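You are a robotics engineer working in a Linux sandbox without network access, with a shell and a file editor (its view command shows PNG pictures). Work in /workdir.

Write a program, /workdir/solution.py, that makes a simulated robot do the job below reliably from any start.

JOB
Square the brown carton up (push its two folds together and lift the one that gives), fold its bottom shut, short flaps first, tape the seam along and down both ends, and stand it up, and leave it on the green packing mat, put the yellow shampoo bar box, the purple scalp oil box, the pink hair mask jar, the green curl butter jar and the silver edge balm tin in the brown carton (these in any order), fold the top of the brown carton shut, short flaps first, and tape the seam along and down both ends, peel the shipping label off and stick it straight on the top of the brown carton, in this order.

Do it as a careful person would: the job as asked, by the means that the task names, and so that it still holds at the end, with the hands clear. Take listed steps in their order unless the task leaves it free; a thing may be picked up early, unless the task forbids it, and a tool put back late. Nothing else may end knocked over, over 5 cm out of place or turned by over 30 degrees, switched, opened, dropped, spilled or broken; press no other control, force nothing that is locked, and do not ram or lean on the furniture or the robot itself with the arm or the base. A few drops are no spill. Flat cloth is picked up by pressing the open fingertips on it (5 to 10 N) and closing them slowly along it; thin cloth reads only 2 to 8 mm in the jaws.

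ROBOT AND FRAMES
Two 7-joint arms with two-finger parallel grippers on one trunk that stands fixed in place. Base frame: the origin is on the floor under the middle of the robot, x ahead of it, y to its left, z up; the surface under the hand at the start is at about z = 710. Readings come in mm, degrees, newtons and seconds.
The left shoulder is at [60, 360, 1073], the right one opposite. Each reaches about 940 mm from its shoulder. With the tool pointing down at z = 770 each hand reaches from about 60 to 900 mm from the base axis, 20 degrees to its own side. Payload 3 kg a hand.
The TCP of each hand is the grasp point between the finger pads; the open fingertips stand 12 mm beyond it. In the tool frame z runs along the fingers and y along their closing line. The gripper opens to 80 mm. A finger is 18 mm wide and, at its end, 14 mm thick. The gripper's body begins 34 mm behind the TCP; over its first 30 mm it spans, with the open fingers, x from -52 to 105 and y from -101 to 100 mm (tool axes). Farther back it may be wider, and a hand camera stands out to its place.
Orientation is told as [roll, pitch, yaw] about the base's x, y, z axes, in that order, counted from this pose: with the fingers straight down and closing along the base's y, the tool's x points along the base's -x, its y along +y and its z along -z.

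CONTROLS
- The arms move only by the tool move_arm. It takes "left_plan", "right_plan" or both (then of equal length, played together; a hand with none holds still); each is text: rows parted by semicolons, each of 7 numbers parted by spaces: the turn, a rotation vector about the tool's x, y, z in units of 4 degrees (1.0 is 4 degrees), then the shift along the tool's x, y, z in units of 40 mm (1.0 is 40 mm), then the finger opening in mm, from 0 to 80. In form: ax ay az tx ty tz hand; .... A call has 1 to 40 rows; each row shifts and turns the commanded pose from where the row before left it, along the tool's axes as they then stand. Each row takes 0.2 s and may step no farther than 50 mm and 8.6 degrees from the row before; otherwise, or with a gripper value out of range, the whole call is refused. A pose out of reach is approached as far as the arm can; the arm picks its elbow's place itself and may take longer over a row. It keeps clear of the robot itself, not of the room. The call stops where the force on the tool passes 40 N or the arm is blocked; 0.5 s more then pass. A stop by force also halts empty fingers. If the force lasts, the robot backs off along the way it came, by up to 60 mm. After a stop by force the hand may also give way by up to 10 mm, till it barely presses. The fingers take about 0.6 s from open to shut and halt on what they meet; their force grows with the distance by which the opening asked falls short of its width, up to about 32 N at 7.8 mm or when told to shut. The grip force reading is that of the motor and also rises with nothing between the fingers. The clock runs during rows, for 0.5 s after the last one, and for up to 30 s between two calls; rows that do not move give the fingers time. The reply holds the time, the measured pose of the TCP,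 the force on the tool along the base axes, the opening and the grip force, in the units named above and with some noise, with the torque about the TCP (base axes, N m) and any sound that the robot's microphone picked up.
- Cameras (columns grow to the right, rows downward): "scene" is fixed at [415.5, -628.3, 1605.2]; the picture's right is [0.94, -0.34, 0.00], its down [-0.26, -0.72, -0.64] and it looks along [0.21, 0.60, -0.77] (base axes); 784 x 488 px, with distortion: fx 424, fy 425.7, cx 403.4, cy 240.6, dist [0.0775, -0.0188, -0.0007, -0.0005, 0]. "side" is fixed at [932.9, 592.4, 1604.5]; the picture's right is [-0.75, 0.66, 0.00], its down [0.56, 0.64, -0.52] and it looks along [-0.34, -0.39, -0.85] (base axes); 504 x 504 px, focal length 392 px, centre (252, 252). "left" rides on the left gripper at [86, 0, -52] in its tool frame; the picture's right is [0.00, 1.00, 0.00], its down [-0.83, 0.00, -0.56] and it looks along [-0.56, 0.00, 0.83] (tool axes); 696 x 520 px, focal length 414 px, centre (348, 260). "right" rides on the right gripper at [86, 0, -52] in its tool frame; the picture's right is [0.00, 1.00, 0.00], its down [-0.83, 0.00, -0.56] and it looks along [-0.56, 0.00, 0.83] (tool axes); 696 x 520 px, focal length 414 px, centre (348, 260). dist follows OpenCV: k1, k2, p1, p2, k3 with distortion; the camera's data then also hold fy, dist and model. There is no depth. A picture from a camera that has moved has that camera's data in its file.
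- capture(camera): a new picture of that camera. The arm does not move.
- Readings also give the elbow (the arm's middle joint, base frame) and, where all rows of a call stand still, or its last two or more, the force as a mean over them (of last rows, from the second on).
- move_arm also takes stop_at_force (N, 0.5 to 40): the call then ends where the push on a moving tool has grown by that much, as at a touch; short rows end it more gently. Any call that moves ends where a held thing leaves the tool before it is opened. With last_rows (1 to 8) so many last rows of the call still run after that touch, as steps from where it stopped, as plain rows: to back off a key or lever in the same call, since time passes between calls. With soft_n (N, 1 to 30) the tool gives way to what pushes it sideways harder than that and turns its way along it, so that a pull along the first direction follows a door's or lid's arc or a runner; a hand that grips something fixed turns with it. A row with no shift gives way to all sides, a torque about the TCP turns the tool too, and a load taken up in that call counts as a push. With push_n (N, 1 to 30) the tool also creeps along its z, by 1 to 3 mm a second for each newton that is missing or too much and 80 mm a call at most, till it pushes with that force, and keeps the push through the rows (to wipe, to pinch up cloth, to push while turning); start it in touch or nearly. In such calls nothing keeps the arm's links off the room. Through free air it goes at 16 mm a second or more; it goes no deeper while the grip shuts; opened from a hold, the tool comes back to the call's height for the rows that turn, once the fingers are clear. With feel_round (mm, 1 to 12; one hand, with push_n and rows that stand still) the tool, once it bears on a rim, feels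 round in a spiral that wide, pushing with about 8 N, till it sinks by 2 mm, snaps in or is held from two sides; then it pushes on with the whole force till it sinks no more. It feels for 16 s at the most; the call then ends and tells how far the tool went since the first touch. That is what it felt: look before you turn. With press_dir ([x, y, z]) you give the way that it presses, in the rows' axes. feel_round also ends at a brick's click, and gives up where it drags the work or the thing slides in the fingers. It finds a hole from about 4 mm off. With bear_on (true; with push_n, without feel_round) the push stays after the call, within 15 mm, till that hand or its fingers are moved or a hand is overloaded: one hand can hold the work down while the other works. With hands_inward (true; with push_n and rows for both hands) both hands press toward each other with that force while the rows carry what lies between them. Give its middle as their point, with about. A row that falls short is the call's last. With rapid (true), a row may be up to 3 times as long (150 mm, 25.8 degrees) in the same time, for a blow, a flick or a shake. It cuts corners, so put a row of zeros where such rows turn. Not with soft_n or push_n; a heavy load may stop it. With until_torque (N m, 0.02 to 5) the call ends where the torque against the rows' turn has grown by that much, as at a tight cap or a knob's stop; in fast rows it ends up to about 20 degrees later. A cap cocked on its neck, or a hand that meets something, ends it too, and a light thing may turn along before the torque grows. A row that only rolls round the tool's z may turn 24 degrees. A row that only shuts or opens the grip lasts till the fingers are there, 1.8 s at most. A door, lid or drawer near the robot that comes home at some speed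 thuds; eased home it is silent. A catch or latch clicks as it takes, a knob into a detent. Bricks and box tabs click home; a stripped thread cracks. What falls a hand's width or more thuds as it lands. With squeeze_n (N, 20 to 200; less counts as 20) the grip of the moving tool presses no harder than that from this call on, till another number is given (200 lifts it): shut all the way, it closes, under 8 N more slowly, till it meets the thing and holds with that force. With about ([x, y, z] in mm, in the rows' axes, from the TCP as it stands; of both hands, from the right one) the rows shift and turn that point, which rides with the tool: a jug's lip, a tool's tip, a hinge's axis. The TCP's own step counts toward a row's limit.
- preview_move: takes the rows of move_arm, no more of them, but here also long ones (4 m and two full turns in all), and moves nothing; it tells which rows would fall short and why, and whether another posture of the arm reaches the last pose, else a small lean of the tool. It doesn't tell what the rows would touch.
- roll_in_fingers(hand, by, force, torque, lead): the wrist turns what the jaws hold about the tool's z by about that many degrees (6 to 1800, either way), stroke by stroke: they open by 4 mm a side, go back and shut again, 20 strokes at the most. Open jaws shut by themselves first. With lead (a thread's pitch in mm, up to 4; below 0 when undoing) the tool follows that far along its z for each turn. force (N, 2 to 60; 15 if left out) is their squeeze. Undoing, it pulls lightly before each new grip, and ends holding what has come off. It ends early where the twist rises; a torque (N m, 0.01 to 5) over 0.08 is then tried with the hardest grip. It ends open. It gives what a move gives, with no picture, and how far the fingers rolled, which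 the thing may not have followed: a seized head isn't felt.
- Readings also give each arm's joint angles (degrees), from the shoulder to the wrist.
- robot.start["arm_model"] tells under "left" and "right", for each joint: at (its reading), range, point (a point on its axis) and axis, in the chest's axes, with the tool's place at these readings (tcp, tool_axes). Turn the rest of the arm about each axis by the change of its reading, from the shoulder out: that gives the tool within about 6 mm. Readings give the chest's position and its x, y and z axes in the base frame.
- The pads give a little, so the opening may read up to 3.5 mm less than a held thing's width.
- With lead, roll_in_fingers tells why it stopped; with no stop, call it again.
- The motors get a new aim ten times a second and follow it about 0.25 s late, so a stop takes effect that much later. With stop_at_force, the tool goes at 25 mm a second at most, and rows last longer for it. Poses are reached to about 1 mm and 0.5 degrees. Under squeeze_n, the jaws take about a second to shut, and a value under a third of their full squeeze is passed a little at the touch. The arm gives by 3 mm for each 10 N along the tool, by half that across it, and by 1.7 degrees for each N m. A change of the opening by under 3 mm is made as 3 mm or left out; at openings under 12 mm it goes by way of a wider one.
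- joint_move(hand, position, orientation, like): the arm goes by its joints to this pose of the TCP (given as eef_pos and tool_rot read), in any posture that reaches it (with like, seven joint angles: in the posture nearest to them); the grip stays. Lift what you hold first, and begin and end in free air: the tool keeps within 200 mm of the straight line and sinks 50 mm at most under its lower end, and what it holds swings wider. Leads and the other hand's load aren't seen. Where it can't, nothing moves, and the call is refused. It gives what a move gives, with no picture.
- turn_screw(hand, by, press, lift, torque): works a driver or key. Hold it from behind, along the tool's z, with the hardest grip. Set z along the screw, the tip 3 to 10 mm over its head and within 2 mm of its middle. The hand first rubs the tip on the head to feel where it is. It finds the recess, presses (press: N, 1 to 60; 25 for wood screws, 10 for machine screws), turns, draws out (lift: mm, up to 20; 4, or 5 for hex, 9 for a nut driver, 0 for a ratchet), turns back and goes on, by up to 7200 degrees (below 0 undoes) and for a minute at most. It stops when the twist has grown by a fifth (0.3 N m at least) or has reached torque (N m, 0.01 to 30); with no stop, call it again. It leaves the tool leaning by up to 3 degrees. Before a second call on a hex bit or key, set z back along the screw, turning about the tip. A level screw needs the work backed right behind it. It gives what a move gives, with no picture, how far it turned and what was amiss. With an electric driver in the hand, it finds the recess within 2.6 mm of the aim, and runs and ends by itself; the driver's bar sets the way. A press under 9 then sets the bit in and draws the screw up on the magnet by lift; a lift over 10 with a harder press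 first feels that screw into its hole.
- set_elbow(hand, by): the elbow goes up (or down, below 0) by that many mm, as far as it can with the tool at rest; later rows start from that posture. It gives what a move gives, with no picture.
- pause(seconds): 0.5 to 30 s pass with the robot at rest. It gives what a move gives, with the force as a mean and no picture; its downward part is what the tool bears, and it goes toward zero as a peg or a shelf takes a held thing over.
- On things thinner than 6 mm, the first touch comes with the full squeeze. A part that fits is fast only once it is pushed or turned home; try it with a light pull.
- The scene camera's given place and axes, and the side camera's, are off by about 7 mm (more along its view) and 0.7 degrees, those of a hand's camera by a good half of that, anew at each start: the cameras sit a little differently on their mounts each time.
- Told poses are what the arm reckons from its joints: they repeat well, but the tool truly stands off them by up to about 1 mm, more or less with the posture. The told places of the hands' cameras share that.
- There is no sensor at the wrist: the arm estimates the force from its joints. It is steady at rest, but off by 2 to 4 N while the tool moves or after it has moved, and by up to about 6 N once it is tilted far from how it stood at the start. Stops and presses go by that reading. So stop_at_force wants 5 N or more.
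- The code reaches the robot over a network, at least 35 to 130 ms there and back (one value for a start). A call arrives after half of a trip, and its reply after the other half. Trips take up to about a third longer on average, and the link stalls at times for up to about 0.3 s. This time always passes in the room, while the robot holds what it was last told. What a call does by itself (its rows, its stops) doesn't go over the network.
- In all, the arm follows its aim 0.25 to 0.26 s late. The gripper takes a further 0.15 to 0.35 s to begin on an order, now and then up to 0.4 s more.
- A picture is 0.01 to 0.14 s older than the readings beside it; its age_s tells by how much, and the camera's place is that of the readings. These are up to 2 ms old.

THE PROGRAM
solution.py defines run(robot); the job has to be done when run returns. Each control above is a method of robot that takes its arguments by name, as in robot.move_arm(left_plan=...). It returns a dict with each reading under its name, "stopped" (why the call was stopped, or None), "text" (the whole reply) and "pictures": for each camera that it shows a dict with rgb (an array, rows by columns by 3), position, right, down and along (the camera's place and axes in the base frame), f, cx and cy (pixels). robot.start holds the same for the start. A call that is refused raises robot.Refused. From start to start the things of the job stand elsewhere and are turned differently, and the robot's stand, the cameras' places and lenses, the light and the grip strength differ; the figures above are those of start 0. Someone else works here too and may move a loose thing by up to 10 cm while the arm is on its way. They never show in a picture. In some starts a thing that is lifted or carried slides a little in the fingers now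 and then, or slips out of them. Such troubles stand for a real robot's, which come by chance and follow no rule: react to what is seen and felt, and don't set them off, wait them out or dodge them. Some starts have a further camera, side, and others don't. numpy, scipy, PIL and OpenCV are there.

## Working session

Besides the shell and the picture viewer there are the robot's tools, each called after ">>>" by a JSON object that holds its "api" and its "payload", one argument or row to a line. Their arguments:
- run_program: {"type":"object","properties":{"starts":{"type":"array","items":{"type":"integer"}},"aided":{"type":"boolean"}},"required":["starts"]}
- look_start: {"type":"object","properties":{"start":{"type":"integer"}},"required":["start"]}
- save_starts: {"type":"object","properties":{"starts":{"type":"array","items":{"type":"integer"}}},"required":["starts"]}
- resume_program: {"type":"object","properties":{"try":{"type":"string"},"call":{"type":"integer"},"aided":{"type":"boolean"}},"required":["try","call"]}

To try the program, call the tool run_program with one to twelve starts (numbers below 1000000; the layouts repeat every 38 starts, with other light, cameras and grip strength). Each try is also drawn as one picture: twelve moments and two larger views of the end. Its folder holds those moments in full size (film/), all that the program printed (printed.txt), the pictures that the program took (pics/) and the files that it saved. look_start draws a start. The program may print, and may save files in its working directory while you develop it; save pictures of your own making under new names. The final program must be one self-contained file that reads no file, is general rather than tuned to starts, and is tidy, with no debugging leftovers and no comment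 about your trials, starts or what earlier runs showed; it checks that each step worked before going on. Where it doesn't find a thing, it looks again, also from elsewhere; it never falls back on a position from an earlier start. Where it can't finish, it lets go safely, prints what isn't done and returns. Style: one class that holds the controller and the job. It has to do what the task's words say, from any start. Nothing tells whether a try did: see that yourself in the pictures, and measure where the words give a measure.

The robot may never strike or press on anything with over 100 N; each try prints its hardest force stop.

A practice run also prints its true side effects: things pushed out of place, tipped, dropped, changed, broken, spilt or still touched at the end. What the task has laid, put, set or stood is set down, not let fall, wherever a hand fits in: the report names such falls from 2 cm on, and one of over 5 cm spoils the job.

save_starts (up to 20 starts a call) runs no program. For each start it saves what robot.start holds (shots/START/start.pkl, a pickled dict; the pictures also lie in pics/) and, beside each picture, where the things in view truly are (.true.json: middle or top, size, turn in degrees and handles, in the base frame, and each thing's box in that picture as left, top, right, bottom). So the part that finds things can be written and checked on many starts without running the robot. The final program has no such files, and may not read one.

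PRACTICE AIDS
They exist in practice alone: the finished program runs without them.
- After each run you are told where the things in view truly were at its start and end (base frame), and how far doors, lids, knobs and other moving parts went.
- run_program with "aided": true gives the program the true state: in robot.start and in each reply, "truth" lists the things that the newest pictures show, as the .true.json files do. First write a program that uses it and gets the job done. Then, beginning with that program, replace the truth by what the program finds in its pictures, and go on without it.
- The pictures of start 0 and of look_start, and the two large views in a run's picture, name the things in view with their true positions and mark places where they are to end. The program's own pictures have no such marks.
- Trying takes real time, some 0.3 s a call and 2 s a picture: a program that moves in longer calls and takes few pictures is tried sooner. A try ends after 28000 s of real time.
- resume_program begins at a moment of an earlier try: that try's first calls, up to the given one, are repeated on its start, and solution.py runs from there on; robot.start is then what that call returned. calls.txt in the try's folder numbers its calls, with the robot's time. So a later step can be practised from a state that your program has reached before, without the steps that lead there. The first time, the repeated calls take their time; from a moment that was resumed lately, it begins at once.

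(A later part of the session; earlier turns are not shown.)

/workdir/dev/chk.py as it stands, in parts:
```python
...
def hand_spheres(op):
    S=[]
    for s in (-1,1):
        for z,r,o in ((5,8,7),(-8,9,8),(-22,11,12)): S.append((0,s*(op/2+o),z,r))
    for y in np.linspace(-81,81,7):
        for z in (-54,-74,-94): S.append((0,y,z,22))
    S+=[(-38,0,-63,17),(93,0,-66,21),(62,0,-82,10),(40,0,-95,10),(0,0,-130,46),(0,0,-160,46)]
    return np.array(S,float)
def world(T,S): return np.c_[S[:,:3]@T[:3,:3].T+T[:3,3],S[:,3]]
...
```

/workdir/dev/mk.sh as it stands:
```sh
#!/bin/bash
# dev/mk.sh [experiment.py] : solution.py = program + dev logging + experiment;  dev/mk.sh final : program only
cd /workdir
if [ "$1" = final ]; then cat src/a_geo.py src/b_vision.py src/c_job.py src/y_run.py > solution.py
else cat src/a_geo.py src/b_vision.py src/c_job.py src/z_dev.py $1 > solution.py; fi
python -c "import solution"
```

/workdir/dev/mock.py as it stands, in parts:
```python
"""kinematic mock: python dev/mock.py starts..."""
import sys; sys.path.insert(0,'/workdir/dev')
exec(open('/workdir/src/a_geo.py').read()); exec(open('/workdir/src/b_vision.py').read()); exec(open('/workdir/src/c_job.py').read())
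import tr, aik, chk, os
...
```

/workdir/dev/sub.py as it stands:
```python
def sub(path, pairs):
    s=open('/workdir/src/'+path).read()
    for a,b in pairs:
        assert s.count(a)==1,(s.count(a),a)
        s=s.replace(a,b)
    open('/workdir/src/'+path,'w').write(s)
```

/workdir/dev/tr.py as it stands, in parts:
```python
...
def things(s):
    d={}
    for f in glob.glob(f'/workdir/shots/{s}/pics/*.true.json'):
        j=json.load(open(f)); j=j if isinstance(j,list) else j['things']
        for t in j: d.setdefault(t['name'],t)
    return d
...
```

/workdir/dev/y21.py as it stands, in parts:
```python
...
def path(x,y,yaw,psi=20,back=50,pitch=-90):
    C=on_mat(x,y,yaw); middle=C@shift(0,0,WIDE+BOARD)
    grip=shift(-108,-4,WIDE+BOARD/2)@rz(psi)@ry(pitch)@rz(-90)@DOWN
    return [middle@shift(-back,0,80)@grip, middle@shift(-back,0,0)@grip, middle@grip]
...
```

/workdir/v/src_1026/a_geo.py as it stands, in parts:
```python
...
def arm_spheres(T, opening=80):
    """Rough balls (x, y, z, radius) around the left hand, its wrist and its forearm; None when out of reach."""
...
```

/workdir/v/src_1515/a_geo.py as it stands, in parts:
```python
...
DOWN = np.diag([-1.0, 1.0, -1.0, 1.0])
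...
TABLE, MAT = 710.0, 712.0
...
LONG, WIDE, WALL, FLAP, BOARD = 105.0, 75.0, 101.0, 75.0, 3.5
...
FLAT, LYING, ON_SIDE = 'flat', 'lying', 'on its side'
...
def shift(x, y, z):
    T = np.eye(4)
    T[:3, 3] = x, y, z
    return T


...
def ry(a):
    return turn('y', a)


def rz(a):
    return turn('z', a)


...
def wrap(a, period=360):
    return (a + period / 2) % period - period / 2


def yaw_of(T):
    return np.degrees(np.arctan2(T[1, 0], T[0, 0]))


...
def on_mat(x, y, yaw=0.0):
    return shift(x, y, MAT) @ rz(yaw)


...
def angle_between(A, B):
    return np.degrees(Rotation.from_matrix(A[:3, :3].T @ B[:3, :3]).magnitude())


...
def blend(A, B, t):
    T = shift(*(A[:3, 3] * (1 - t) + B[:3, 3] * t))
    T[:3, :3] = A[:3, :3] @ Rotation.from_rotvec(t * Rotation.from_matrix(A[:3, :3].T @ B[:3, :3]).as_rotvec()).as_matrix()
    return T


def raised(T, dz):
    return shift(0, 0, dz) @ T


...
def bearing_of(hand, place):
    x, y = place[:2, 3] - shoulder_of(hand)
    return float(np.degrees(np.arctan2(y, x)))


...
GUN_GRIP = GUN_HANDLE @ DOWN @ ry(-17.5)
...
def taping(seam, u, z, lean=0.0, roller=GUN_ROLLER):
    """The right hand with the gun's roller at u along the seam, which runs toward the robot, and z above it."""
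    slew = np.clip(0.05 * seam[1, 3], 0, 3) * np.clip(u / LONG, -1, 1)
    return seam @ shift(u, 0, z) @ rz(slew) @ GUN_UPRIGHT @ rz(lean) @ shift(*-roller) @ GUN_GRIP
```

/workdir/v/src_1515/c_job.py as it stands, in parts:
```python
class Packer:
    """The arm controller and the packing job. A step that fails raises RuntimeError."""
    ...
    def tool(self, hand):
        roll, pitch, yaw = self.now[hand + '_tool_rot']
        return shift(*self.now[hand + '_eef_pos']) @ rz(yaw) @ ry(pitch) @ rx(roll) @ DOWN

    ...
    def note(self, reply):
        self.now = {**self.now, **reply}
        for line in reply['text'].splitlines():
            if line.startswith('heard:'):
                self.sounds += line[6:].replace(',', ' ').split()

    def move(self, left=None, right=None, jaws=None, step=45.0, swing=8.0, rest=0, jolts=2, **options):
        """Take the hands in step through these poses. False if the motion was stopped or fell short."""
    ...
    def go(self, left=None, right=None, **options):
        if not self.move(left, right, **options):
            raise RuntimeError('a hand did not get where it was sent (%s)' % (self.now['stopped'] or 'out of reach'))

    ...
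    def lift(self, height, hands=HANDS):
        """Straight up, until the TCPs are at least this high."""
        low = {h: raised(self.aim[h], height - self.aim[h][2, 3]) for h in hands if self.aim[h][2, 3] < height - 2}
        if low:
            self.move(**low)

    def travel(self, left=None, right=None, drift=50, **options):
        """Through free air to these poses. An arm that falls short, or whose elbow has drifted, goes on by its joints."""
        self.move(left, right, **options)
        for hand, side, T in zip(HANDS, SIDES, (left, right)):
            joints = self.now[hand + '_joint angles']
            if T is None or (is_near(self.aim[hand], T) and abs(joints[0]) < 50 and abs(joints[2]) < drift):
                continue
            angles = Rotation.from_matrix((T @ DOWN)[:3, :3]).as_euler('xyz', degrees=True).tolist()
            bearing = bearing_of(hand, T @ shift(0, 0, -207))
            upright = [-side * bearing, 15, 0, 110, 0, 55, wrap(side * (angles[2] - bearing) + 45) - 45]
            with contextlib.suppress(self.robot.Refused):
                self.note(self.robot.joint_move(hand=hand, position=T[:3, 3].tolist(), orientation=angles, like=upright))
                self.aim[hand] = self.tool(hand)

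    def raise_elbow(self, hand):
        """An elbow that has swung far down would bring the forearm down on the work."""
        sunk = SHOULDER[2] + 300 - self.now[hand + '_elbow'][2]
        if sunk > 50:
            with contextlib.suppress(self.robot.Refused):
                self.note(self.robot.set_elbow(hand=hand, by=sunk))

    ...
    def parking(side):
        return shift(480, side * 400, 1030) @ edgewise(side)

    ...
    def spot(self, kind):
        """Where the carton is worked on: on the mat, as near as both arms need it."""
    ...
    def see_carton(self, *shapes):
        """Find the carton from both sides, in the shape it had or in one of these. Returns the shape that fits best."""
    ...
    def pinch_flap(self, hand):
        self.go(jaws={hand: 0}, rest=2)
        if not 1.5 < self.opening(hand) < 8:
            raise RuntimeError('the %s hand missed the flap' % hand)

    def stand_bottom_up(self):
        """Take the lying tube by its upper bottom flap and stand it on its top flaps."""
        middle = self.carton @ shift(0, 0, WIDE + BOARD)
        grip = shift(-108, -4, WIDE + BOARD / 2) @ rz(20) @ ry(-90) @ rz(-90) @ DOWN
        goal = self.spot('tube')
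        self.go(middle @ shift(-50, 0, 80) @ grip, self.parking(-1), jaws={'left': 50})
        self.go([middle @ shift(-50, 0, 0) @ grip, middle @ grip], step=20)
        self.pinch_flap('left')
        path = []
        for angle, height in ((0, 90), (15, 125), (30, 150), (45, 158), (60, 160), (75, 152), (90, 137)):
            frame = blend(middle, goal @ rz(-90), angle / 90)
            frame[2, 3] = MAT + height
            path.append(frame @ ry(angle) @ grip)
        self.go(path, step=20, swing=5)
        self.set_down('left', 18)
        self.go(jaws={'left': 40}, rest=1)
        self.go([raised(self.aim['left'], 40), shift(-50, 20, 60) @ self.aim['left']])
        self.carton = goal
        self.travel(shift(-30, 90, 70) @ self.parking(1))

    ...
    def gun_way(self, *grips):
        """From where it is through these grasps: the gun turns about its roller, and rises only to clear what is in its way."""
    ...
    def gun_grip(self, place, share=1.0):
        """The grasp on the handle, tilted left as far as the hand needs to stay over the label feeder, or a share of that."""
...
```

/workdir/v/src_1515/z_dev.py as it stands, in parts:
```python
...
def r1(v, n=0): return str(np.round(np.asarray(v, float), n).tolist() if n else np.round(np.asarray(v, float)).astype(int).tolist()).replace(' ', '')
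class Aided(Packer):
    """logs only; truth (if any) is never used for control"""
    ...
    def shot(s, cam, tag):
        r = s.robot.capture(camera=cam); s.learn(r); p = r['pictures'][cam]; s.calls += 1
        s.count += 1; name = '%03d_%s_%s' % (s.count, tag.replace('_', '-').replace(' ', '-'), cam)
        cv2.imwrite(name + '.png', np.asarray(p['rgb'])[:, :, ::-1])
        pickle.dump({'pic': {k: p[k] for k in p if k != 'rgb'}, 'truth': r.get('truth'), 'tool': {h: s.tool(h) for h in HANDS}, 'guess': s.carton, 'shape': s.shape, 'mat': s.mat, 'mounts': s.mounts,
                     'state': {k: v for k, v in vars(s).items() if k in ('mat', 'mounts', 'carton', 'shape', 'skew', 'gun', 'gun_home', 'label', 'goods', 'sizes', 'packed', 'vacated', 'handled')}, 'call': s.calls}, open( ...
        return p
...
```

View /tmp/c0.png

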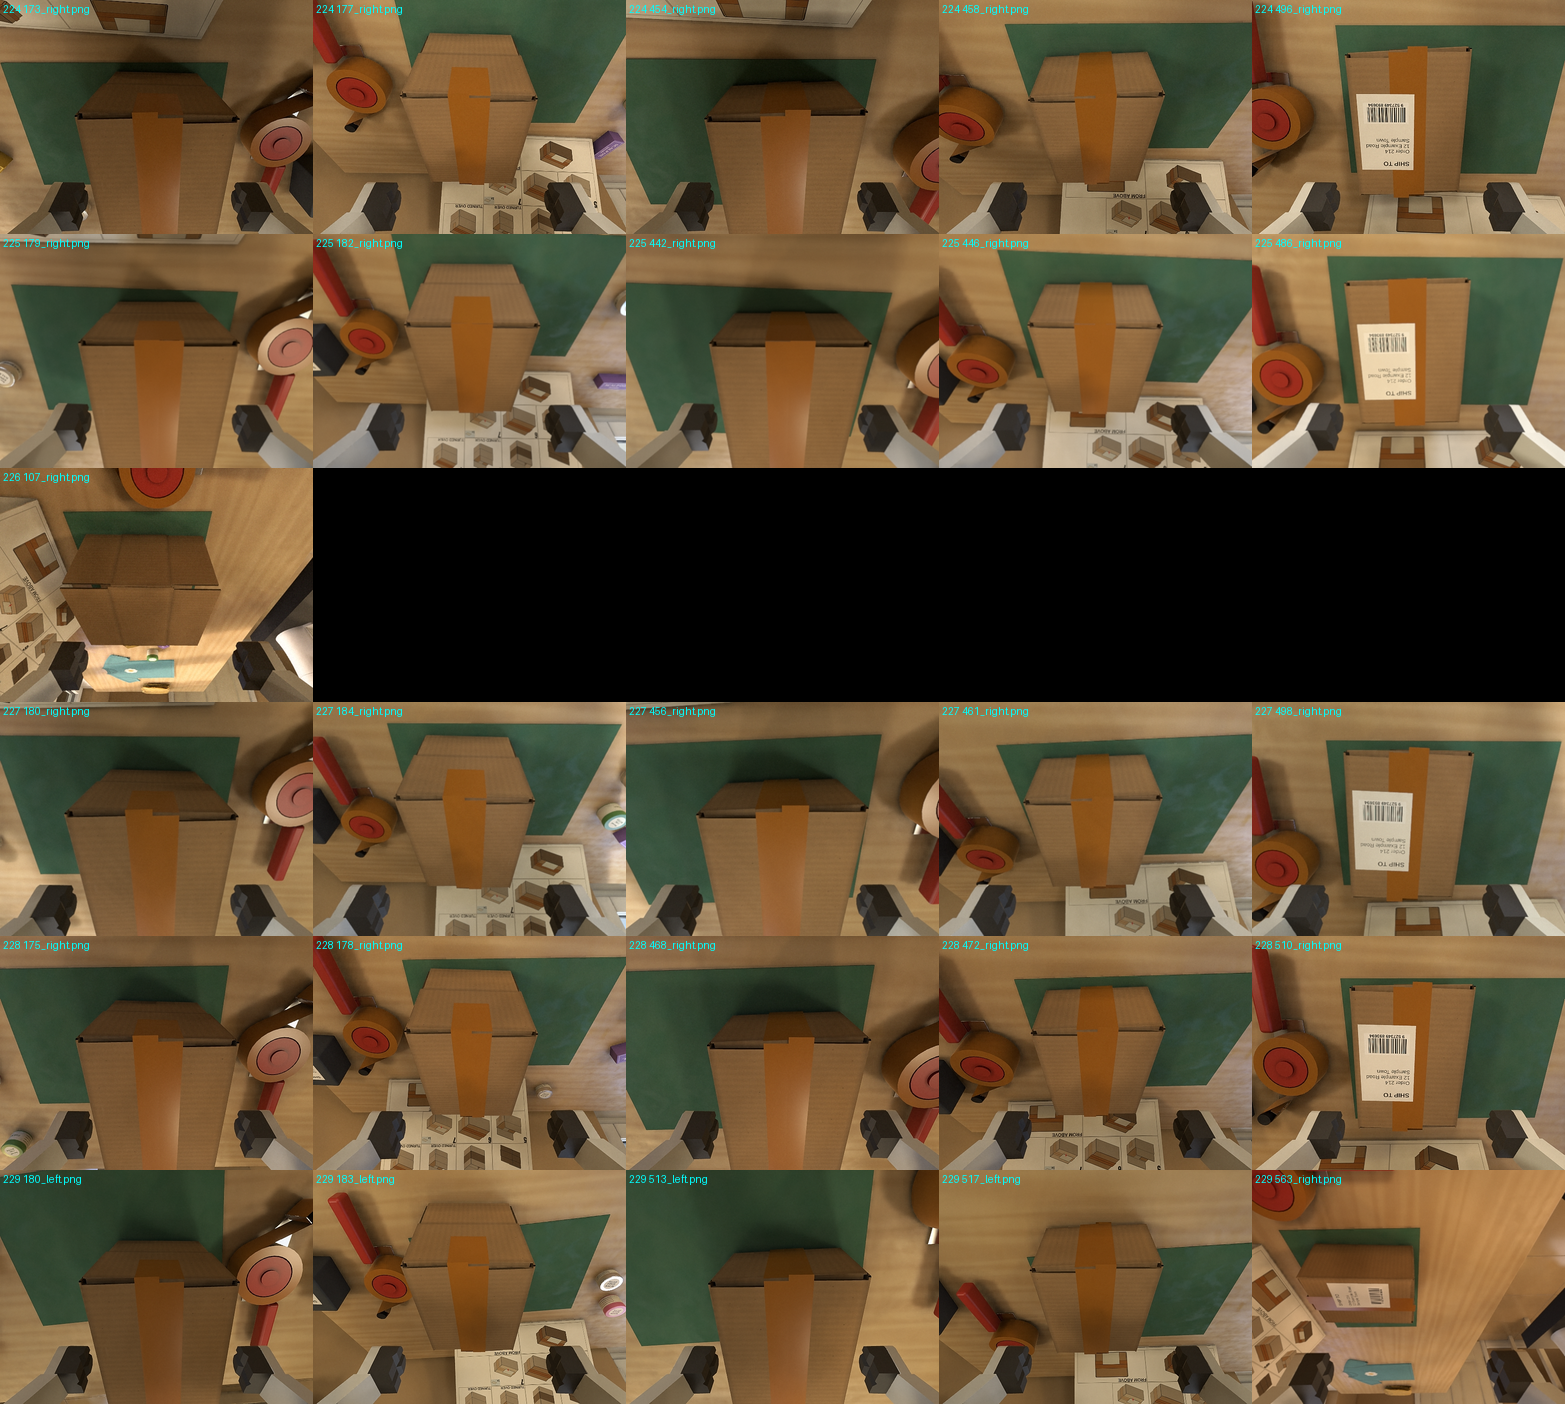

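View /tmp/c1.png

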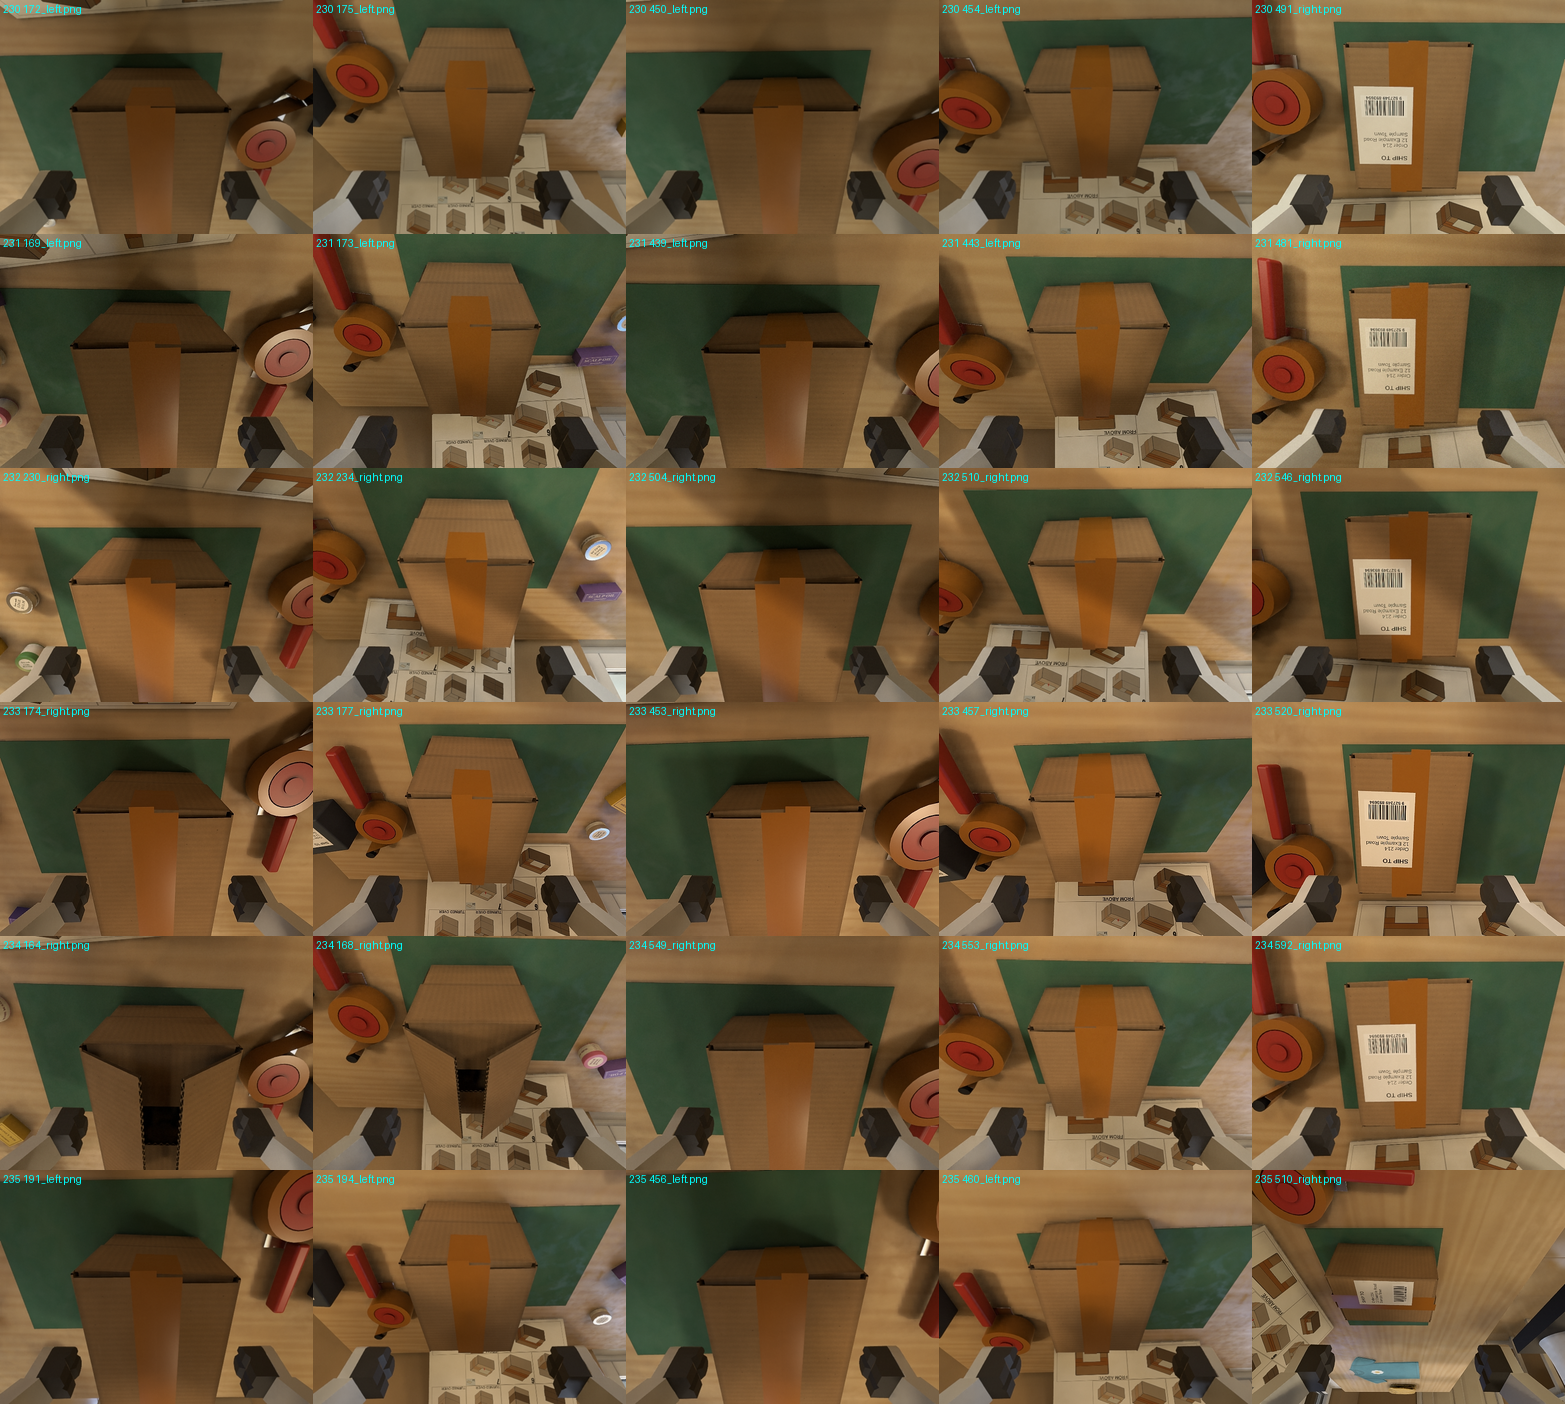

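```bash
cd /workdir; cat > dev/x13.py <<'E'
def run(robot):
    b = Aided(robot); b.mat = np.array([610., 105.]); b.carton = on_mat(600, 62, 0); b.shape = LYING; b.mat_views = [0] * 20
    b.see_carton(); print(r1(b.carton[:2, 3]))
    def say(tag):
        print(tag, r1(b.now['left_eef_pos']), r1(b.now['left_joint angles']), r1(b.now['left_elbow']), [l[:230] for l in b.now['text'].split('\n') if 'reach' in l or 'elbow' in l and not l.startswith(('left_', 'right_'))])
    middle = b.carton @ shift(0, 0, WIDE + BOARD)
    grip = shift(-108, -4, WIDE + BOARD / 2) @ rz(20) @ ry(-90) @ rz(-90) @ DOWN
    say('start')
    b.go(middle @ shift(-50, 0, 80) @ grip, b.parking(-1), jaws={'left': 50}); say('high')
    b.move([middle @ shift(-50, 0, 0) @ grip, middle @ grip], step=20); say('in')
    b.move(middle @ shift(-50, 0, 0) @ grip, step=20); say('back')
    b.raise_elbow('left'); say('elbow')
    b.move(middle @ grip, step=20); say('in')
    b.shot('scene', 'x')
    b.pinch_flap('left')
    goal = b.spot('tube')
    for angle, height in ((0, 90), (15, 125), (30, 150), (45, 158), (60, 160), (75, 152), (90, 137)):
        frame = blend(middle, goal @ rz(-90), angle / 90); frame[2, 3] = MAT + height
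        b.move(frame @ ry(angle) @ grip, step=20, swing=5); say(angle)
    b.shot('scene', 'end')
E
dev/mk.sh dev/x13.py; cat dev/chk_run.py; sed -n 88,135p runs/099_start234/calls.txt | tr '\n' ';'
```

```text
"""python dev/chk_run.py RUNNO : montages of the end view, the tape's tails (bottom, top) and the filled carton"""
import sys,glob,json,numpy as np
from PIL import Image, ImageDraw
rows=[]
for r in sorted(glob.glob('/workdir/runs/%s_start*'%sys.argv[1])):
    P=[]
    for f in sorted(glob.glob(r+'/pics/*.png')):
        d=json.load(open(f[:-4]+'.json'))
        if f.endswith(('left.png','right.png')): P.append((f,np.array(d['position']),np.array(d['along']),np.array(d['right'])))
    # tail views: picture's right along y; looking forward (near tail) or steeply back (far tail)
    far=[i for i,(f,p,a,_) in enumerate(P) if abs(a[1])<0.2 and abs(np.degrees(np.arctan2(a[0],-a[2]))-45)<3]
    pick=[]
    for i in (far[0],far[-1]) if far else (): pick+=[P[i-1][0],P[i][0]]
    rows.append((r[-3:],pick+[P[-1][0]]))
for k in range(0,len(rows),6):
    W=Image.new('RGB',(5*313,234*len(rows[k:k+6])))
    for j,(n,fs) in enumerate(rows[k:k+6]):
        for i,f in enumerate(fs):
            im=Image.open(f).convert('RGB').resize((313,234),Image.LANCZOS); ImageDraw.Draw(im).text((3,3),n+' '+f.split('/')[-1],fill=(0,255,255)); W.paste(im,(i*313,j*234))
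    W.save('/tmp/c%d.png'%(k//6))
88 168.2 s move_arm;89 171.3 s move_arm;90 171.4 s capture;91 171.5 s capture;92 172.9 s move_arm;93 173.9 s move_arm;94 175.7 s move_arm;95 178.1 s move_arm;96 182.7 s pause;97 185.3 s move_arm;98 187.1 s move_arm;99 187.1 s capture;100 187.2 s capture;101 190.7 s move_arm;102 192.1 s joint_move;103 192.2 s capture;104 193.8 s move_arm;105 193.8 s capture;106 196.9 s move_arm;107 199.1 s move_arm;108 201.3 s move_arm;109 202.6 s move_arm;110 205.6 s move_arm;111 207.0 s move_arm;112 208.3 s move_arm;113 209.6 s move_arm;114 210.9 s move_arm;115 212.2 s move_arm;116 213.5 s move_arm;117 214.8 s move_arm;118 216.0 s move_arm;119 217.2 s move_arm;120 219.0 s move_arm;121 220.6 s pause;122 222.1 s move_arm;123 223.5 s move_arm;124 225.3 s move_arm;125 226.8 s move_arm;126 228.9 s move_arm;127 229.9 s move_arm;128 231.7 s move_arm;129 232.8 s move_arm;130 235.0 s move_arm;131 238.2 s move_arm;132 238.2 s capture;133 238.3 s capture;134 242.6 s move_arm;135 242.7 s capture;
```

>>> {"api": "resume_program", "payload": {
  "try": "099_start226",
  "call": 42,
  "aided": true
}}

```text
start 226: the program ran to its end; ended at 98 s after 18 calls; force stops 0; side effects: pk carton back bottom is still touched; picture: runs/100_start226/film.png
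truly, at the start (base frame, mm): brown carton middle [546.0, 133.0, 714.0], turned -87.0 degrees; green packing mat top [610.0, 105.0, 712.0], turned -90.0 degrees; yellow shampoo bar box middle [673.0, 441.0, 725.0], turned 26.0 degrees; brown carton inside top [502.0, 130.0, 790.0], turned -87.0 degrees; purple scalp oil box middle [564.0, 428.0, 727.0], turned -49.0 degrees; pink hair mask jar middle [446.0, 371.0, 731.0], turned 130.0 degrees; green curl butter jar middle [592.0, 568.0, 731.0], turned -180.0 degrees; silver edge balm tin middle [716.0, 354.0, 724.0], turned -7.0 degrees; shipping label middle [635.0, -351.0, 785.0], turned -81.0 degrees; brown carton back wall middle [554.0, -17.0, 723.0], turned to 178.0 degrees (shut 90.0, open 0.0); brown carton back bottom flap middle [465.0, -22.0, 723.0], turned to 0.0 degrees (shut 90.0, open 0.0); brown carton back top flap middle [643.0, -12.0, 723.0], turned to 0.0 degrees (shut 90.0, open 0.0); brown carton right bottom flap middle [471.0, -52.0, 716.0], turned to -0.0 degrees (shut 90.0, open 0.0); red tape gun middle [535.0, -187.0, 739.0], turned -5.0 degrees; brown carton front bottom flap middle [457.0, 128.0, 714.0], turned to 0.0 degrees (shut 90.0, open 0.0); brown carton left wall middle [544.0, 163.0, 720.0], turned to 2.0 degrees (shut 90.0, open 0.0)
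truly, at the end (base frame, mm): brown carton middle [528.0, 61.0, 841.0], turned -90.0 degrees; green packing mat top [610.0, 105.0, 712.0], turned -90.0 degrees; yellow shampoo bar box middle [673.0, 441.0, 725.0], turned 26.0 degrees; brown carton inside top [602.0, 61.0, 890.0], turned -90.0 degrees; purple scalp oil box middle [564.0, 428.0, 727.0], turned -49.0 degrees; pink hair mask jar middle [446.0, 371.0, 731.0], turned 130.0 degrees; green curl butter jar middle [592.0, 568.0, 731.0], turned -180.0 degrees; silver edge balm tin middle [716.0, 354.0, 724.0], turned -7.0 degrees; shipping label middle [635.0, -351.0, 785.0], turned -81.0 degrees; brown carton back bottom flap middle [678.0, 53.0, 938.0], turned to -2.4 degrees (shut 90.0, open 0.0); brown carton back wall middle [681.0, 54.0, 850.0], turned to 92.9 degrees (shut 90.0, open 0.0); brown carton right bottom flap middle [600.0, -50.0, 929.0], turned to -0.0 degrees (shut 90.0, open 0.0); brown carton left bottom flap middle [600.0, 164.0, 931.0], turned to 0.0 degrees (shut 90.0, open 0.0); brown carton front bottom flap middle [523.0, 60.0, 930.0], turned to 0.1 degrees (shut 90.0, open 0.0); brown carton right wall middle [605.0, -49.0, 845.0], turned to 87.1 degrees (shut 90.0, open 0.0); brown carton left wall middle [605.0, 164.0, 846.0], turned to 87.1 degrees (shut 90.0, open 0.0)
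truly, parts that move: brown carton back wall turns from 90 (shut) to 0 (open) degrees: 178 at the start, 45 to 178 on the way, 92.9 at the end; brown carton back bottom flap turns from 90 (shut) to 0 (open) degrees: 0 at the start, -2.4 to 1.5 on the way, -2.4 at the end; brown carton back top flap turns from 90 (shut) to 0 (open) degrees: 0 at the start, 0 to 0 on the way, 0 at the end; brown carton right bottom flap turns from 90 (shut) to 0 (open) degrees: -0 at the start, -0 to -0 on the way, -0 at the end; brown carton front bottom flap turns from 90 (shut) to 0 (open) degrees: 0 at the start, 0 to 0.1 on the way, 0.1 at the end; brown carton left wall turns from 90 (shut) to 0 (open) degrees: 2 at the start, 2 to 135 on the way, 87.1 at the end; brown carton left bottom flap turns from 90 (shut) to 0 (open) degrees: 0 at the start, 0 to 0 on the way, 0 at the end; brown carton left top flap turns from 90 (shut) to 0 (open) degrees: 0 at the start, 0 to 0 on the way, 0 at the end
[600,62]
start [569,297,1030] [-4,-3,7,130,18,54,-97] [124,354,1393] []
high [442,63,947] [33,17,30,144,-103,94,68] [174,239,1354] []
in [493,62,867] [33,33,22,135,-112,97,73] [241,203,1295] []
back [444,62,866] [36,32,26,139,-106,100,76] [226,195,1301] []
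elbow [443,61,866] [53,30,9,138,-101,92,77] [186,171,1308] ['left hand out of reach, approached as far as the arm can: row 1']
in [493,61,867] [50,31,6,134,-106,89,75] [204,175,1301] []
0 [493,61,878] [50,29,6,135,-106,88,74] [199,182,1308] []
15 [516,59,938] [44,15,7,136,-102,69,55] [169,243,1358] []
30 [545,57,982] [38,8,5,132,-89,54,33] [155,275,1374] []
45 [579,57,1000] [34,9,5,124,-70,47,8] [166,281,1371] []
60 [613,56,1003] [30,15,6,114,-49,50,-17] [195,273,1358] []
75 [648,56,988] [26,24,8,100,-34,60,-36] [239,261,1328] []
90 [678,55,957] [23,38,10,80,-24,75,-49] [291,245,1273] []
```

```bash
cd /workdir; cat > dev/x13.py <<'E'
def run(robot):
    b = Aided(robot); b.mat = np.array([610., 105.]); b.carton = on_mat(600, 62, -1); b.shape = LYING; b.mat_views = [0] * 20; b.jaws['left'] = 50
    def say(tag):
        print(tag, r1(b.now['left_eef_pos']), r1(b.now['left_tool_rot']), r1(b.now['left_joint angles']), r1(b.now['left_elbow']), [l[:260] for l in b.now['text'].split('\n') if 'reach' in l or 'elbow' in l and not l.startswith(('left_', 'right_'))])
    middle = b.carton @ shift(0, 0, WIDE + BOARD)
    grip = shift(-108, -4, WIDE + BOARD / 2) @ rz(20) @ ry(-90) @ rz(-90) @ DOWN
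    say('high')
    b.move([middle @ shift(-50, 0, 0) @ grip, middle @ grip], step=20); say('in')
    b.move(middle @ shift(-50, 0, 80) @ grip, step=20); say('back')
    b.raise_elbow('left'); say('elbow')
    b.move([middle @ shift(-50, 0, 0) @ grip, middle @ grip], step=20); say('in')
    b.move([middle @ shift(-50, 0, 0) @ grip, middle @ shift(-50, 0, 80) @ grip], step=20); say('back')
    T = middle @ shift(-50, 0, 80) @ grip
    t0 = b.now['time_s']
    try:
        b.note(robot.joint_move(hand='left', position=T[:3, 3].tolist(), orientation=Rotation.from_matrix((T @ DOWN)[:3, :3]).as_euler('xyz', degrees=True).tolist(), like=[45, 17, 15, 140, -100, 90, 68])); b.aim['left'] = b.tool('left')
    except robot.Refused as e: print(e)
    say('jm %.1f' % (b.now['time_s'] - t0))
    b.move([middle @ shift(-50, 0, 0) @ grip, middle @ grip], step=20); say('in')
    b.shot('scene', 'end')
E
dev/mk.sh dev/x13.py
```

```text
(no output)
```

>>> {"api": "resume_program", "payload": {
  "try": "099_start226",
  "call": 43,
  "aided": true
}}

```text
start 226: the program ran to its end; ended at 91 s after 8 calls; force stops 0; side effects: none; picture: runs/101_start226/film.png
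truly, at the start (base frame, mm): brown carton middle [546.0, 133.0, 714.0], turned -87.0 degrees; green packing mat top [610.0, 105.0, 712.0], turned -90.0 degrees; yellow shampoo bar box middle [673.0, 441.0, 725.0], turned 26.0 degrees; brown carton inside top [502.0, 130.0, 790.0], turned -87.0 degrees; purple scalp oil box middle [564.0, 428.0, 727.0], turned -49.0 degrees; pink hair mask jar middle [446.0, 371.0, 731.0], turned 130.0 degrees; green curl butter jar middle [592.0, 568.0, 731.0], turned -180.0 degrees; silver edge balm tin middle [716.0, 354.0, 724.0], turned -7.0 degrees; shipping label middle [635.0, -351.0, 785.0], turned -81.0 degrees; brown carton back wall middle [554.0, -17.0, 723.0], turned to 178.0 degrees (shut 90.0, open 0.0); brown carton back bottom flap middle [465.0, -22.0, 723.0], turned to 0.0 degrees (shut 90.0, open 0.0); brown carton back top flap middle [643.0, -12.0, 723.0], turned to 0.0 degrees (shut 90.0, open 0.0); brown carton right bottom flap middle [471.0, -52.0, 716.0], turned to -0.0 degrees (shut 90.0, open 0.0); red tape gun middle [535.0, -187.0, 739.0], turned -5.0 degrees; brown carton front bottom flap middle [457.0, 128.0, 714.0], turned to 0.0 degrees (shut 90.0, open 0.0); brown carton left wall middle [544.0, 163.0, 720.0], turned to 2.0 degrees (shut 90.0, open 0.0)
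truly, at the end (base frame, mm): brown carton middle [600.0, 62.0, 714.0], turned -91.0 degrees; yellow shampoo bar box middle [673.0, 441.0, 725.0], turned 26.0 degrees; purple scalp oil box middle [564.0, 428.0, 727.0], turned -49.0 degrees; pink hair mask jar middle [446.0, 371.0, 731.0], turned 130.0 degrees; green curl butter jar middle [592.0, 568.0, 731.0], turned -180.0 degrees; silver edge balm tin middle [716.0, 354.0, 724.0], turned -7.0 degrees; shipping label middle [635.0, -351.0, 785.0], turned -81.0 degrees; brown carton back bottom flap middle [511.0, 57.0, 867.0], turned to 0.0 degrees (shut 90.0, open 0.0); brown carton back wall middle [600.0, 56.0, 867.0], turned to 92.4 degrees (shut 90.0, open 0.0); brown carton left bottom flap middle [518.0, 167.0, 791.0], turned to 0.0 degrees (shut 90.0, open 0.0); brown carton right bottom flap middle [513.0, -47.0, 790.0], turned to -0.0 degrees (shut 90.0, open 0.0); brown carton front bottom flap middle [512.0, 63.0, 714.0], turned to 0.1 degrees (shut 90.0, open 0.0); brown carton right wall middle [598.0, -48.0, 791.0], turned to 87.6 degrees (shut 90.0, open 0.0); brown carton left wall middle [602.0, 165.0, 791.0], turned to 87.6 degrees (shut 90.0, open 0.0); brown carton back top flap middle [689.0, 54.0, 867.0], turned to 0.0 degrees (shut 90.0, open 0.0); brown carton left top flap middle [687.0, 164.0, 791.0], turned to 0.0 degrees (shut 90.0, open 0.0)
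truly, parts that move: brown carton back wall turns from 90 (shut) to 0 (open) degrees: 178 at the start, 92.4 to 178 on the way, 92.4 at the end; brown carton back bottom flap turns from 90 (shut) to 0 (open) degrees: 0 at the start, 0 to 0 on the way, 0 at the end; brown carton back top flap turns from 90 (shut) to 0 (open) degrees: 0 at the start, 0 to 0 on the way, 0 at the end; brown carton right bottom flap turns from 90 (shut) to 0 (open) degrees: -0 at the start, -0 to -0 on the way, -0 at the end; brown carton front bottom flap turns from 90 (shut) to 0 (open) degrees: 0 at the start, 0 to 0.1 on the way, 0.1 at the end; brown carton left wall turns from 90 (shut) to 0 (open) degrees: 2 at the start, 2 to 87.6 on the way, 87.6 at the end; brown carton right wall turns from 90 (shut) to 0 (open) degrees: 87.6 at the start, 87.6 to 87.6 on the way, 87.6 at the end; brown carton left bottom flap turns from 90 (shut) to 0 (open) degrees: 0 at the start, 0 to 0 on the way, 0 at the end
high [440,63,946] [90,0,-72] [-30,-96,108,152,6,15,13] [-170,136,1012] []
in [443,61,868] [90,0,-71] [-33,-98,116,145,3,18,25] [-157,130,992] ["left hand out of reach, approached as far as the arm can: row 5 (row 5: the arm would meet the robot's body; short by 16.0 mm and 0.0 degrees)"]
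back [442,61,947] [90,0,-71] [-30,-97,109,151,11,16,9] [-168,135,1008] []
elbow [442,61,947] [90,0,-71] [-30,-97,109,151,11,16,9] [-168,135,1007] ['left hand out of reach, approached as far as the arm can: row 1']
in [443,60,867] [90,0,-71] [-33,-98,116,145,3,18,25] [-157,130,992] ["left hand out of reach, approached as far as the arm can: row 5 (row 5: the arm would meet the robot's body; short by 16.0 mm and 0.0 degrees)"]
back [441,61,948] [90,0,-71] [-30,-97,108,151,11,16,9] [-168,135,1009] []
jm 4.1 [442,61,948] [90,0,-71] [46,16,17,143,-100,91,68] [156,227,1355] []
in [491,60,867] [90,0,-71] [44,32,12,134,-108,92,74] [216,184,1300] []
```

```bash
cd /workdir; cat > /tmp/e.py <<'E'
import sys; sys.path.insert(0,'/workdir/dev')
from sub import sub
sub('c_job.py',[
("""            angles = Rotation.from_matrix((T @ DOWN)[:3, :3]).as_euler('xyz', degrees=True).tolist()
            bearing = bearing_of(hand, T @ shift(0, 0, -207))
            upright = [-side * bearing, 15, 0, 110, 0, 55, wrap(side * (angles[2] - bearing) + 45) - 45]
            with contextlib.suppress(self.robot.Refused):
                self.note(self.robot.joint_move(hand=hand, position=T[:3, 3].tolist(), orientation=angles, like=upright))
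                self.aim[hand] = self.tool(hand)
""","""            bearing = bearing_of(hand, T @ shift(0, 0, -207))
            wrist = wrap(side * (yaw_of(T @ DOWN) - bearing) + 45) - 45
            self.by_joints(hand, T, [-side * bearing, 15, 0, 110, 0, 55, wrist])

    def by_joints(self, hand, T, posture):
        angles = Rotation.from_matrix((T @ DOWN)[:3, :3]).as_euler('xyz', degrees=True).tolist()
        with contextlib.suppress(self.robot.Refused):
            self.note(self.robot.joint_move(hand=hand, position=T[:3, 3].tolist(), orientation=angles, like=posture))
            self.aim[hand] = self.tool(hand)
"""),
("""        self.go(middle @ shift(-50, 0, 80) @ grip, self.parking(-1), jaws={'left': 50})
""","""        self.move(middle @ shift(-50, 0, 80) @ grip, self.parking(-1), jaws={'left': 50})
        if self.now['left_elbow'][0] < 0:
            # With its elbow swung behind the trunk, the arm would not get to the flap.
            self.lift(1030, ['left'])
            self.by_joints('left', middle @ shift(-50, 0, 160) @ grip, [45, 10, 15, 140, -100, 90, 60])
        self.go(middle @ shift(-50, 0, 80) @ grip)
"""),
])
E
python /tmp/e.py; sed -n 80,130p dev/mock.py; cat dev/chk.py | head -50; nproc
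```

```text
                if near.any(): A,mg=A[near],mg[near]
                else: bad.setdefault(rows[i][0]+' JUMP',0)
            if not len(A): bad[rows[i][0]]=-1; prev=None; continue
            if mg.max()<MARGIN: bad.setdefault(rows[i][0],round(mg.max()))
            prev=A[mg>min(mg.max()-1,2)]; qs[i]=A[(np.minimum(mg,15)-0.1*np.abs(A[:,2])-0.05*np.abs(A[:,4])).argmax()]
        out+=['%s %s=%d'%(h[0],t,v) for t,v in bad.items()]; Q[h]=qs
    cur={}; near={}
    for i,r in enumerate(rows):
        for h in HANDS:
            if i in Q[h]: cur[h]=armballs(h,r[1][h],r[2][h],Q[h][i])
        if len(cur)==2:
            c=chk.ss(cur['left'],cur['right'])
            if c<12: near[r[0]]=min(near.get(r[0],99),c)
    out+=['LR %s=%d'%x for x in near.items()]
    return out,rob.t,m.mat
if __name__=='__main__':
    import collections; agg=collections.OrderedDict()
    for k in map(int,sys.argv[1:]):
        out,t,mat=check(k)
        for o in out: a,_,b=o.partition('='); agg.setdefault(a,[]).append('%d(%s)'%(k,b))
    print('t',t)
    for a,v in agg.items(): print(a,' '.join(v) if len(v)<14 else '%d x: '%len(v)+' '.join(v[:8]))
import sys; sys.path.insert(0,'/workdir/dev')
from motion import *; from kin import ARM
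np.set_printoptions(suppress=True, linewidth=160)
Q0={'left':np.array([-4.1,-23.8,3,151.8,1.5,51.9,-2.3]),'right':np.array([4.1,-23.8,-3,151.8,-1.5,51.9,2.3])}
def hand_spheres(op):
    S=[]
    for s in (-1,1):
        for z,r,o in ((5,8,7),(-8,9,8),(-22,11,12)): S.append((0,s*(op/2+o),z,r))
    for y in np.linspace(-81,81,7):
        for z in (-54,-74,-94): S.append((0,y,z,22))
    S+=[(-38,0,-63,17),(93,0,-66,21),(62,0,-82,10),(40,0,-95,10),(0,0,-130,46),(0,0,-160,46)]
    return np.array(S,float)
def world(T,S): return np.c_[S[:,:3]@T[:3,:3].T+T[:3,3],S[:,3]]
def arm_spheres(h,q):
    T,P,A=ARM[h].fk(q)
    w=T[:3,3]-207*T[:3,2]
    pts=[(w,50),(w-35*T[:3,2],48),(P[5],58),((P[5]+w)/2,52)]
    for t in np.linspace(0,1,7)[1:]: pts.append((P[5]*(1-t)+P[3]*t,62))
    return np.array([np.r_[p,r] for p,r in pts])
def ss(A,B): return (np.linalg.norm(A[:,None,:3]-B[None,:,:3],axis=2)-A[:,None,3]-B[None,:,3]).min()
def sbox(S,T,half):
    d=np.abs((S[:,:3]-T[:3,3])@T[:3,:3])-half
    return (np.linalg.norm(np.maximum(d,0),axis=1)+np.minimum(d.max(1),0)-S[:,3]).min()
GUN=np.array([(x,-17,0,17) for x in range(-140,-20,20)]+[(35+28*cosd(a),9+28*sind(a),0,31) for a in range(0,360,45)]+[(x,y,z,14) for x,y in ((142,-52),(125,-32),(105,-35)) for z in (-16,0,16)],float)
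def dense(path,step=40,swing=12):
    out=[path[0]]
    for a,b in zip(path,path[1:]):
        n=int(np.ceil(max(np.linalg.norm(a[:3,3]-b[:3,3])/step,angle_between(a,b)/swing,1)))
        out+=[blend(a,b,(i+1)/n) for i in range(n)]
    return out
def follow(h,path,q=None):
    q=Q0[h] if q is None else q
    qs=[];worst=0
    for i,T in enumerate(path):
        q,e,a=ARM[h].ik(T,q,it=60 if i==0 else 22)
        worst=max(worst,e+3*a); qs.append(q)
    return np.array(qs),worst
def viahome(h,path):
    T0=ARM[h].fk(Q0[h])[0]
    pre=dense([T0,path[0]],80,20)
    qs,_=follow(h,pre)
    return follow(h,path,qs[-1])
if __name__=='__main__':
    T,P,A=ARM['left'].fk(Q0['left']); print(np.round(P),np.round(A,2),np.round(T))
2
```

```bash
cd /workdir; cat > dev/y22.py <<'E'
import sys; sys.path.insert(0,'/workdir/dev'); sys.path.insert(0,'/workdir')
exec(open('/workdir/src/a_geo.py').read()); exec(open('/workdir/src/b_vision.py').read()); exec(open('/workdir/src/c_job.py').read())
import tr, aik, chk
def balls(h,T,op):
    A,mg=aik.aik(h,T,4); k=(np.abs(A[:,0])<110)&(np.abs(A[:,2])<110); A,mg=A[k],mg[k]
    if not len(A): return None
    q=A[(np.minimum(mg,15)-0.1*np.abs(A[:,2])-0.05*np.abs(A[:,4])).argmax()]
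    return np.vstack([chk.world(T,chk.hand_spheres(op)),chk.arm_spheres(h,aik.rd(h,q))])
def case(k,end,gunpos=None):
    d=tr.things(k); P=Packer.__new__(Packer); P.mat=np.array(d['green packing mat']['top'][:2]); P.missed=[]
    P.shape=(end,90,52); P.carton=P.spot('along')@(rz(5)@shift(0,6,0) if end=='top' else np.eye(4))
    t=d['shipping label']; P.label=shift(*t['centre'][:2],785)@rz(t['yaw']+90); t=d.get('red tape gun',{'centre':[P.mat[0]-40,P.mat[1]-295],'yaw':0}); G=shift(*t['centre'][:2],739)@rz(t['yaw'])
    grip=P.gun_grip(G); P.aim={'right':raised(grip,40)}; seam=P.seam()
    left=seam@shift(89,0,-3)@ry(25)@shift(-9,0,12)@rz(180)@DOWN
    gun=lambda u,z: taping(seam,u,z)
    return P,G,grip,seam,left,gun
if __name__=='__main__':
  for k in range(38):
    o=[]
    for end in ('bottom','top'):
        P,G,grip,seam,left,gun=case(k,end); L=balls('left',left,40)
        way=[P.aim['right']]+P.gun_way(shift(0,-170,0)@gun(-138,TABLE-seam[2,3]),gun(-135,-40))
        c=[chk.ss(L,b) if (b:=balls('right',T,22)) is not None else 999 for T in way]
        o.append('%s min %.0f at %d'%(end,min(c),np.argmin(c)))
    tilt=angle_between(grip,G@GUN_GRIP@ry(1))
    print(k,'gun',G[:2,3].round(),'carton',P.carton[:2,3].round(),'tilt %.0f'%tilt,o)
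E
python dev/y22.py
```

```text
0 gun [ 620. -250.] carton [640. -25.] tilt 0 ['bottom min 22 at 3', 'top min 35 at 2']
1 gun [ 720. -140.] carton [665.  75.] tilt 16 ['bottom min 52 at 0', 'top min 58 at 1']
2 gun [ 555. -192.] carton [620.  25.] tilt 0 ['bottom min 7 at 1', 'top min 6 at 1']
3 gun [ 615. -194.] carton [620.  25.] tilt 8 ['bottom min 9 at 2', 'top min 13 at 2']
4 gun [ 598. -348.] carton [620. -65.] tilt 14 ['bottom min 35 at 3', 'top min 53 at 3']
5 gun [ 620. -240.] carton [640. -25.] tilt 0 ['bottom min 24 at 3', 'top min 27 at 2']
6 gun [ 566. -275.] carton [620. -60.] tilt 14 ['bottom min 0 at 1', 'top min 0 at 1']
7 gun [ 670. -190.] carton [660.  25.] tilt 12 ['bottom min 41 at 2', 'top min 39 at 0']
8 gun [ 631. -138.] carton [620.  75.] tilt 16 ['bottom min 22 at 0', 'top min 31 at 0']
9 gun [ 777. -197.] carton [640.  25.] tilt 14 ['bottom min 86 at 2', 'top min 87 at 2']
10 gun [ 570. -290.] carton [620. -60.] tilt 0 ['bottom min 17 at 3', 'top min 22 at 1']
11 gun [ 670. -140.] carton [660.  75.] tilt 12 ['bottom min 42 at 2', 'top min 41 at 2']
12 gun [ 570. -290.] carton [620. -60.] tilt 0 ['bottom min 17 at 3', 'top min 22 at 1']
13 gun [ 629. -190.] carton [620.  25.] tilt 16 ['bottom min 20 at 0', 'top min 32 at 0']
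14 gun [ 679. -240.] carton [640. -25.] tilt 14 ['bottom min 40 at 0', 'top min 42 at 2']
15 gun [ 570. -240.] carton [620. -25.] tilt 0 ['bottom min 12 at 1', 'top min 12 at 1']
16 gun [ 679. -240.] carton [640. -25.] tilt 0 ['bottom min 35 at 2', 'top min 43 at 2']
17 gun [ 586. -288.] carton [620. -60.] tilt 18 ['bottom min 12 at 1', 'top min 12 at 1']
18 gun [ 683. -226.] carton [640. -25.] tilt 0 ['bottom min 43 at 2', 'top min 44 at 2']
19 gun [ 628. -290.] carton [620. -60.] tilt 12 ['bottom min 25 at 2', 'top min 27 at 2']
20 gun [ 743. -204.] carton [660.  25.] tilt 0 ['bottom min 76 at 3', 'top min 80 at 2']
21 gun [ 668. -351.] carton [620. -65.] tilt 16 ['bottom min 61 at 3', 'top min 71 at 2']
22 gun [ 570. -290.] carton [620. -60.] tilt 14 ['bottom min 6 at 1', 'top min 6 at 1']
23 gun [ 746. -137.] carton [640.  75.] tilt 0 ['bottom min 69 at 2', 'top min 75 at 2']
24 gun [ 570. -290.] carton [620. -60.] tilt 12 ['bottom min 8 at 1', 'top min 8 at 1']
25 gun [ 593. -283.] carton [620. -60.] tilt 8 ['bottom min 20 at 1', 'top min 21 at 1']
26 gun [ 660. -200.] carton [640.  25.] tilt 18 ['bottom min 27 at 0', 'top min 34 at 2']
27 gun [ 620. -140.] carton [640.  75.] tilt 16 ['bottom min 20 at 0', 'top min 19 at 0']
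28 gun [ 669. -239.] carton [640. -25.] tilt 0 ['bottom min 32 at 2', 'top min 38 at 2']
29 gun [ 693. -294.] carton [640. -60.] tilt 20 ['bottom min 40 at 2', 'top min 40 at 2']
30 gun [ 569. -335.] carton [620. -65.] tilt 16 ['bottom min 16 at 3', 'top min 29 at 1']
31 gun [ 620. -240.] carton [640. -25.] tilt 0 ['bottom min 24 at 3', 'top min 27 at 2']
32 gun [ 568. -317.] carton [620. -60.] tilt 0 ['bottom min 35 at 3', 'top min 41 at 1']
33 gun [ 570. -240.] carton [620. -25.] tilt 16 ['bottom min 2 at 1', 'top min 1 at 1']
34 gun [ 582. -247.] carton [620. -25.] tilt 18 ['bottom min 13 at 1', 'top min 13 at 1']
35 gun [ 634. -293.] carton [620. -60.] tilt 0 ['bottom min 39 at 3', 'top min 49 at 2']
36 gun [ 535. -186.] carton [620.  25.] tilt 0 ['bottom min -6 at 1', 'top min -7 at 1']
37 gun [ 683. -294.] carton [640. -60.] tilt 14 ['bottom min 37 at 2', 'top min 39 at 2']
```

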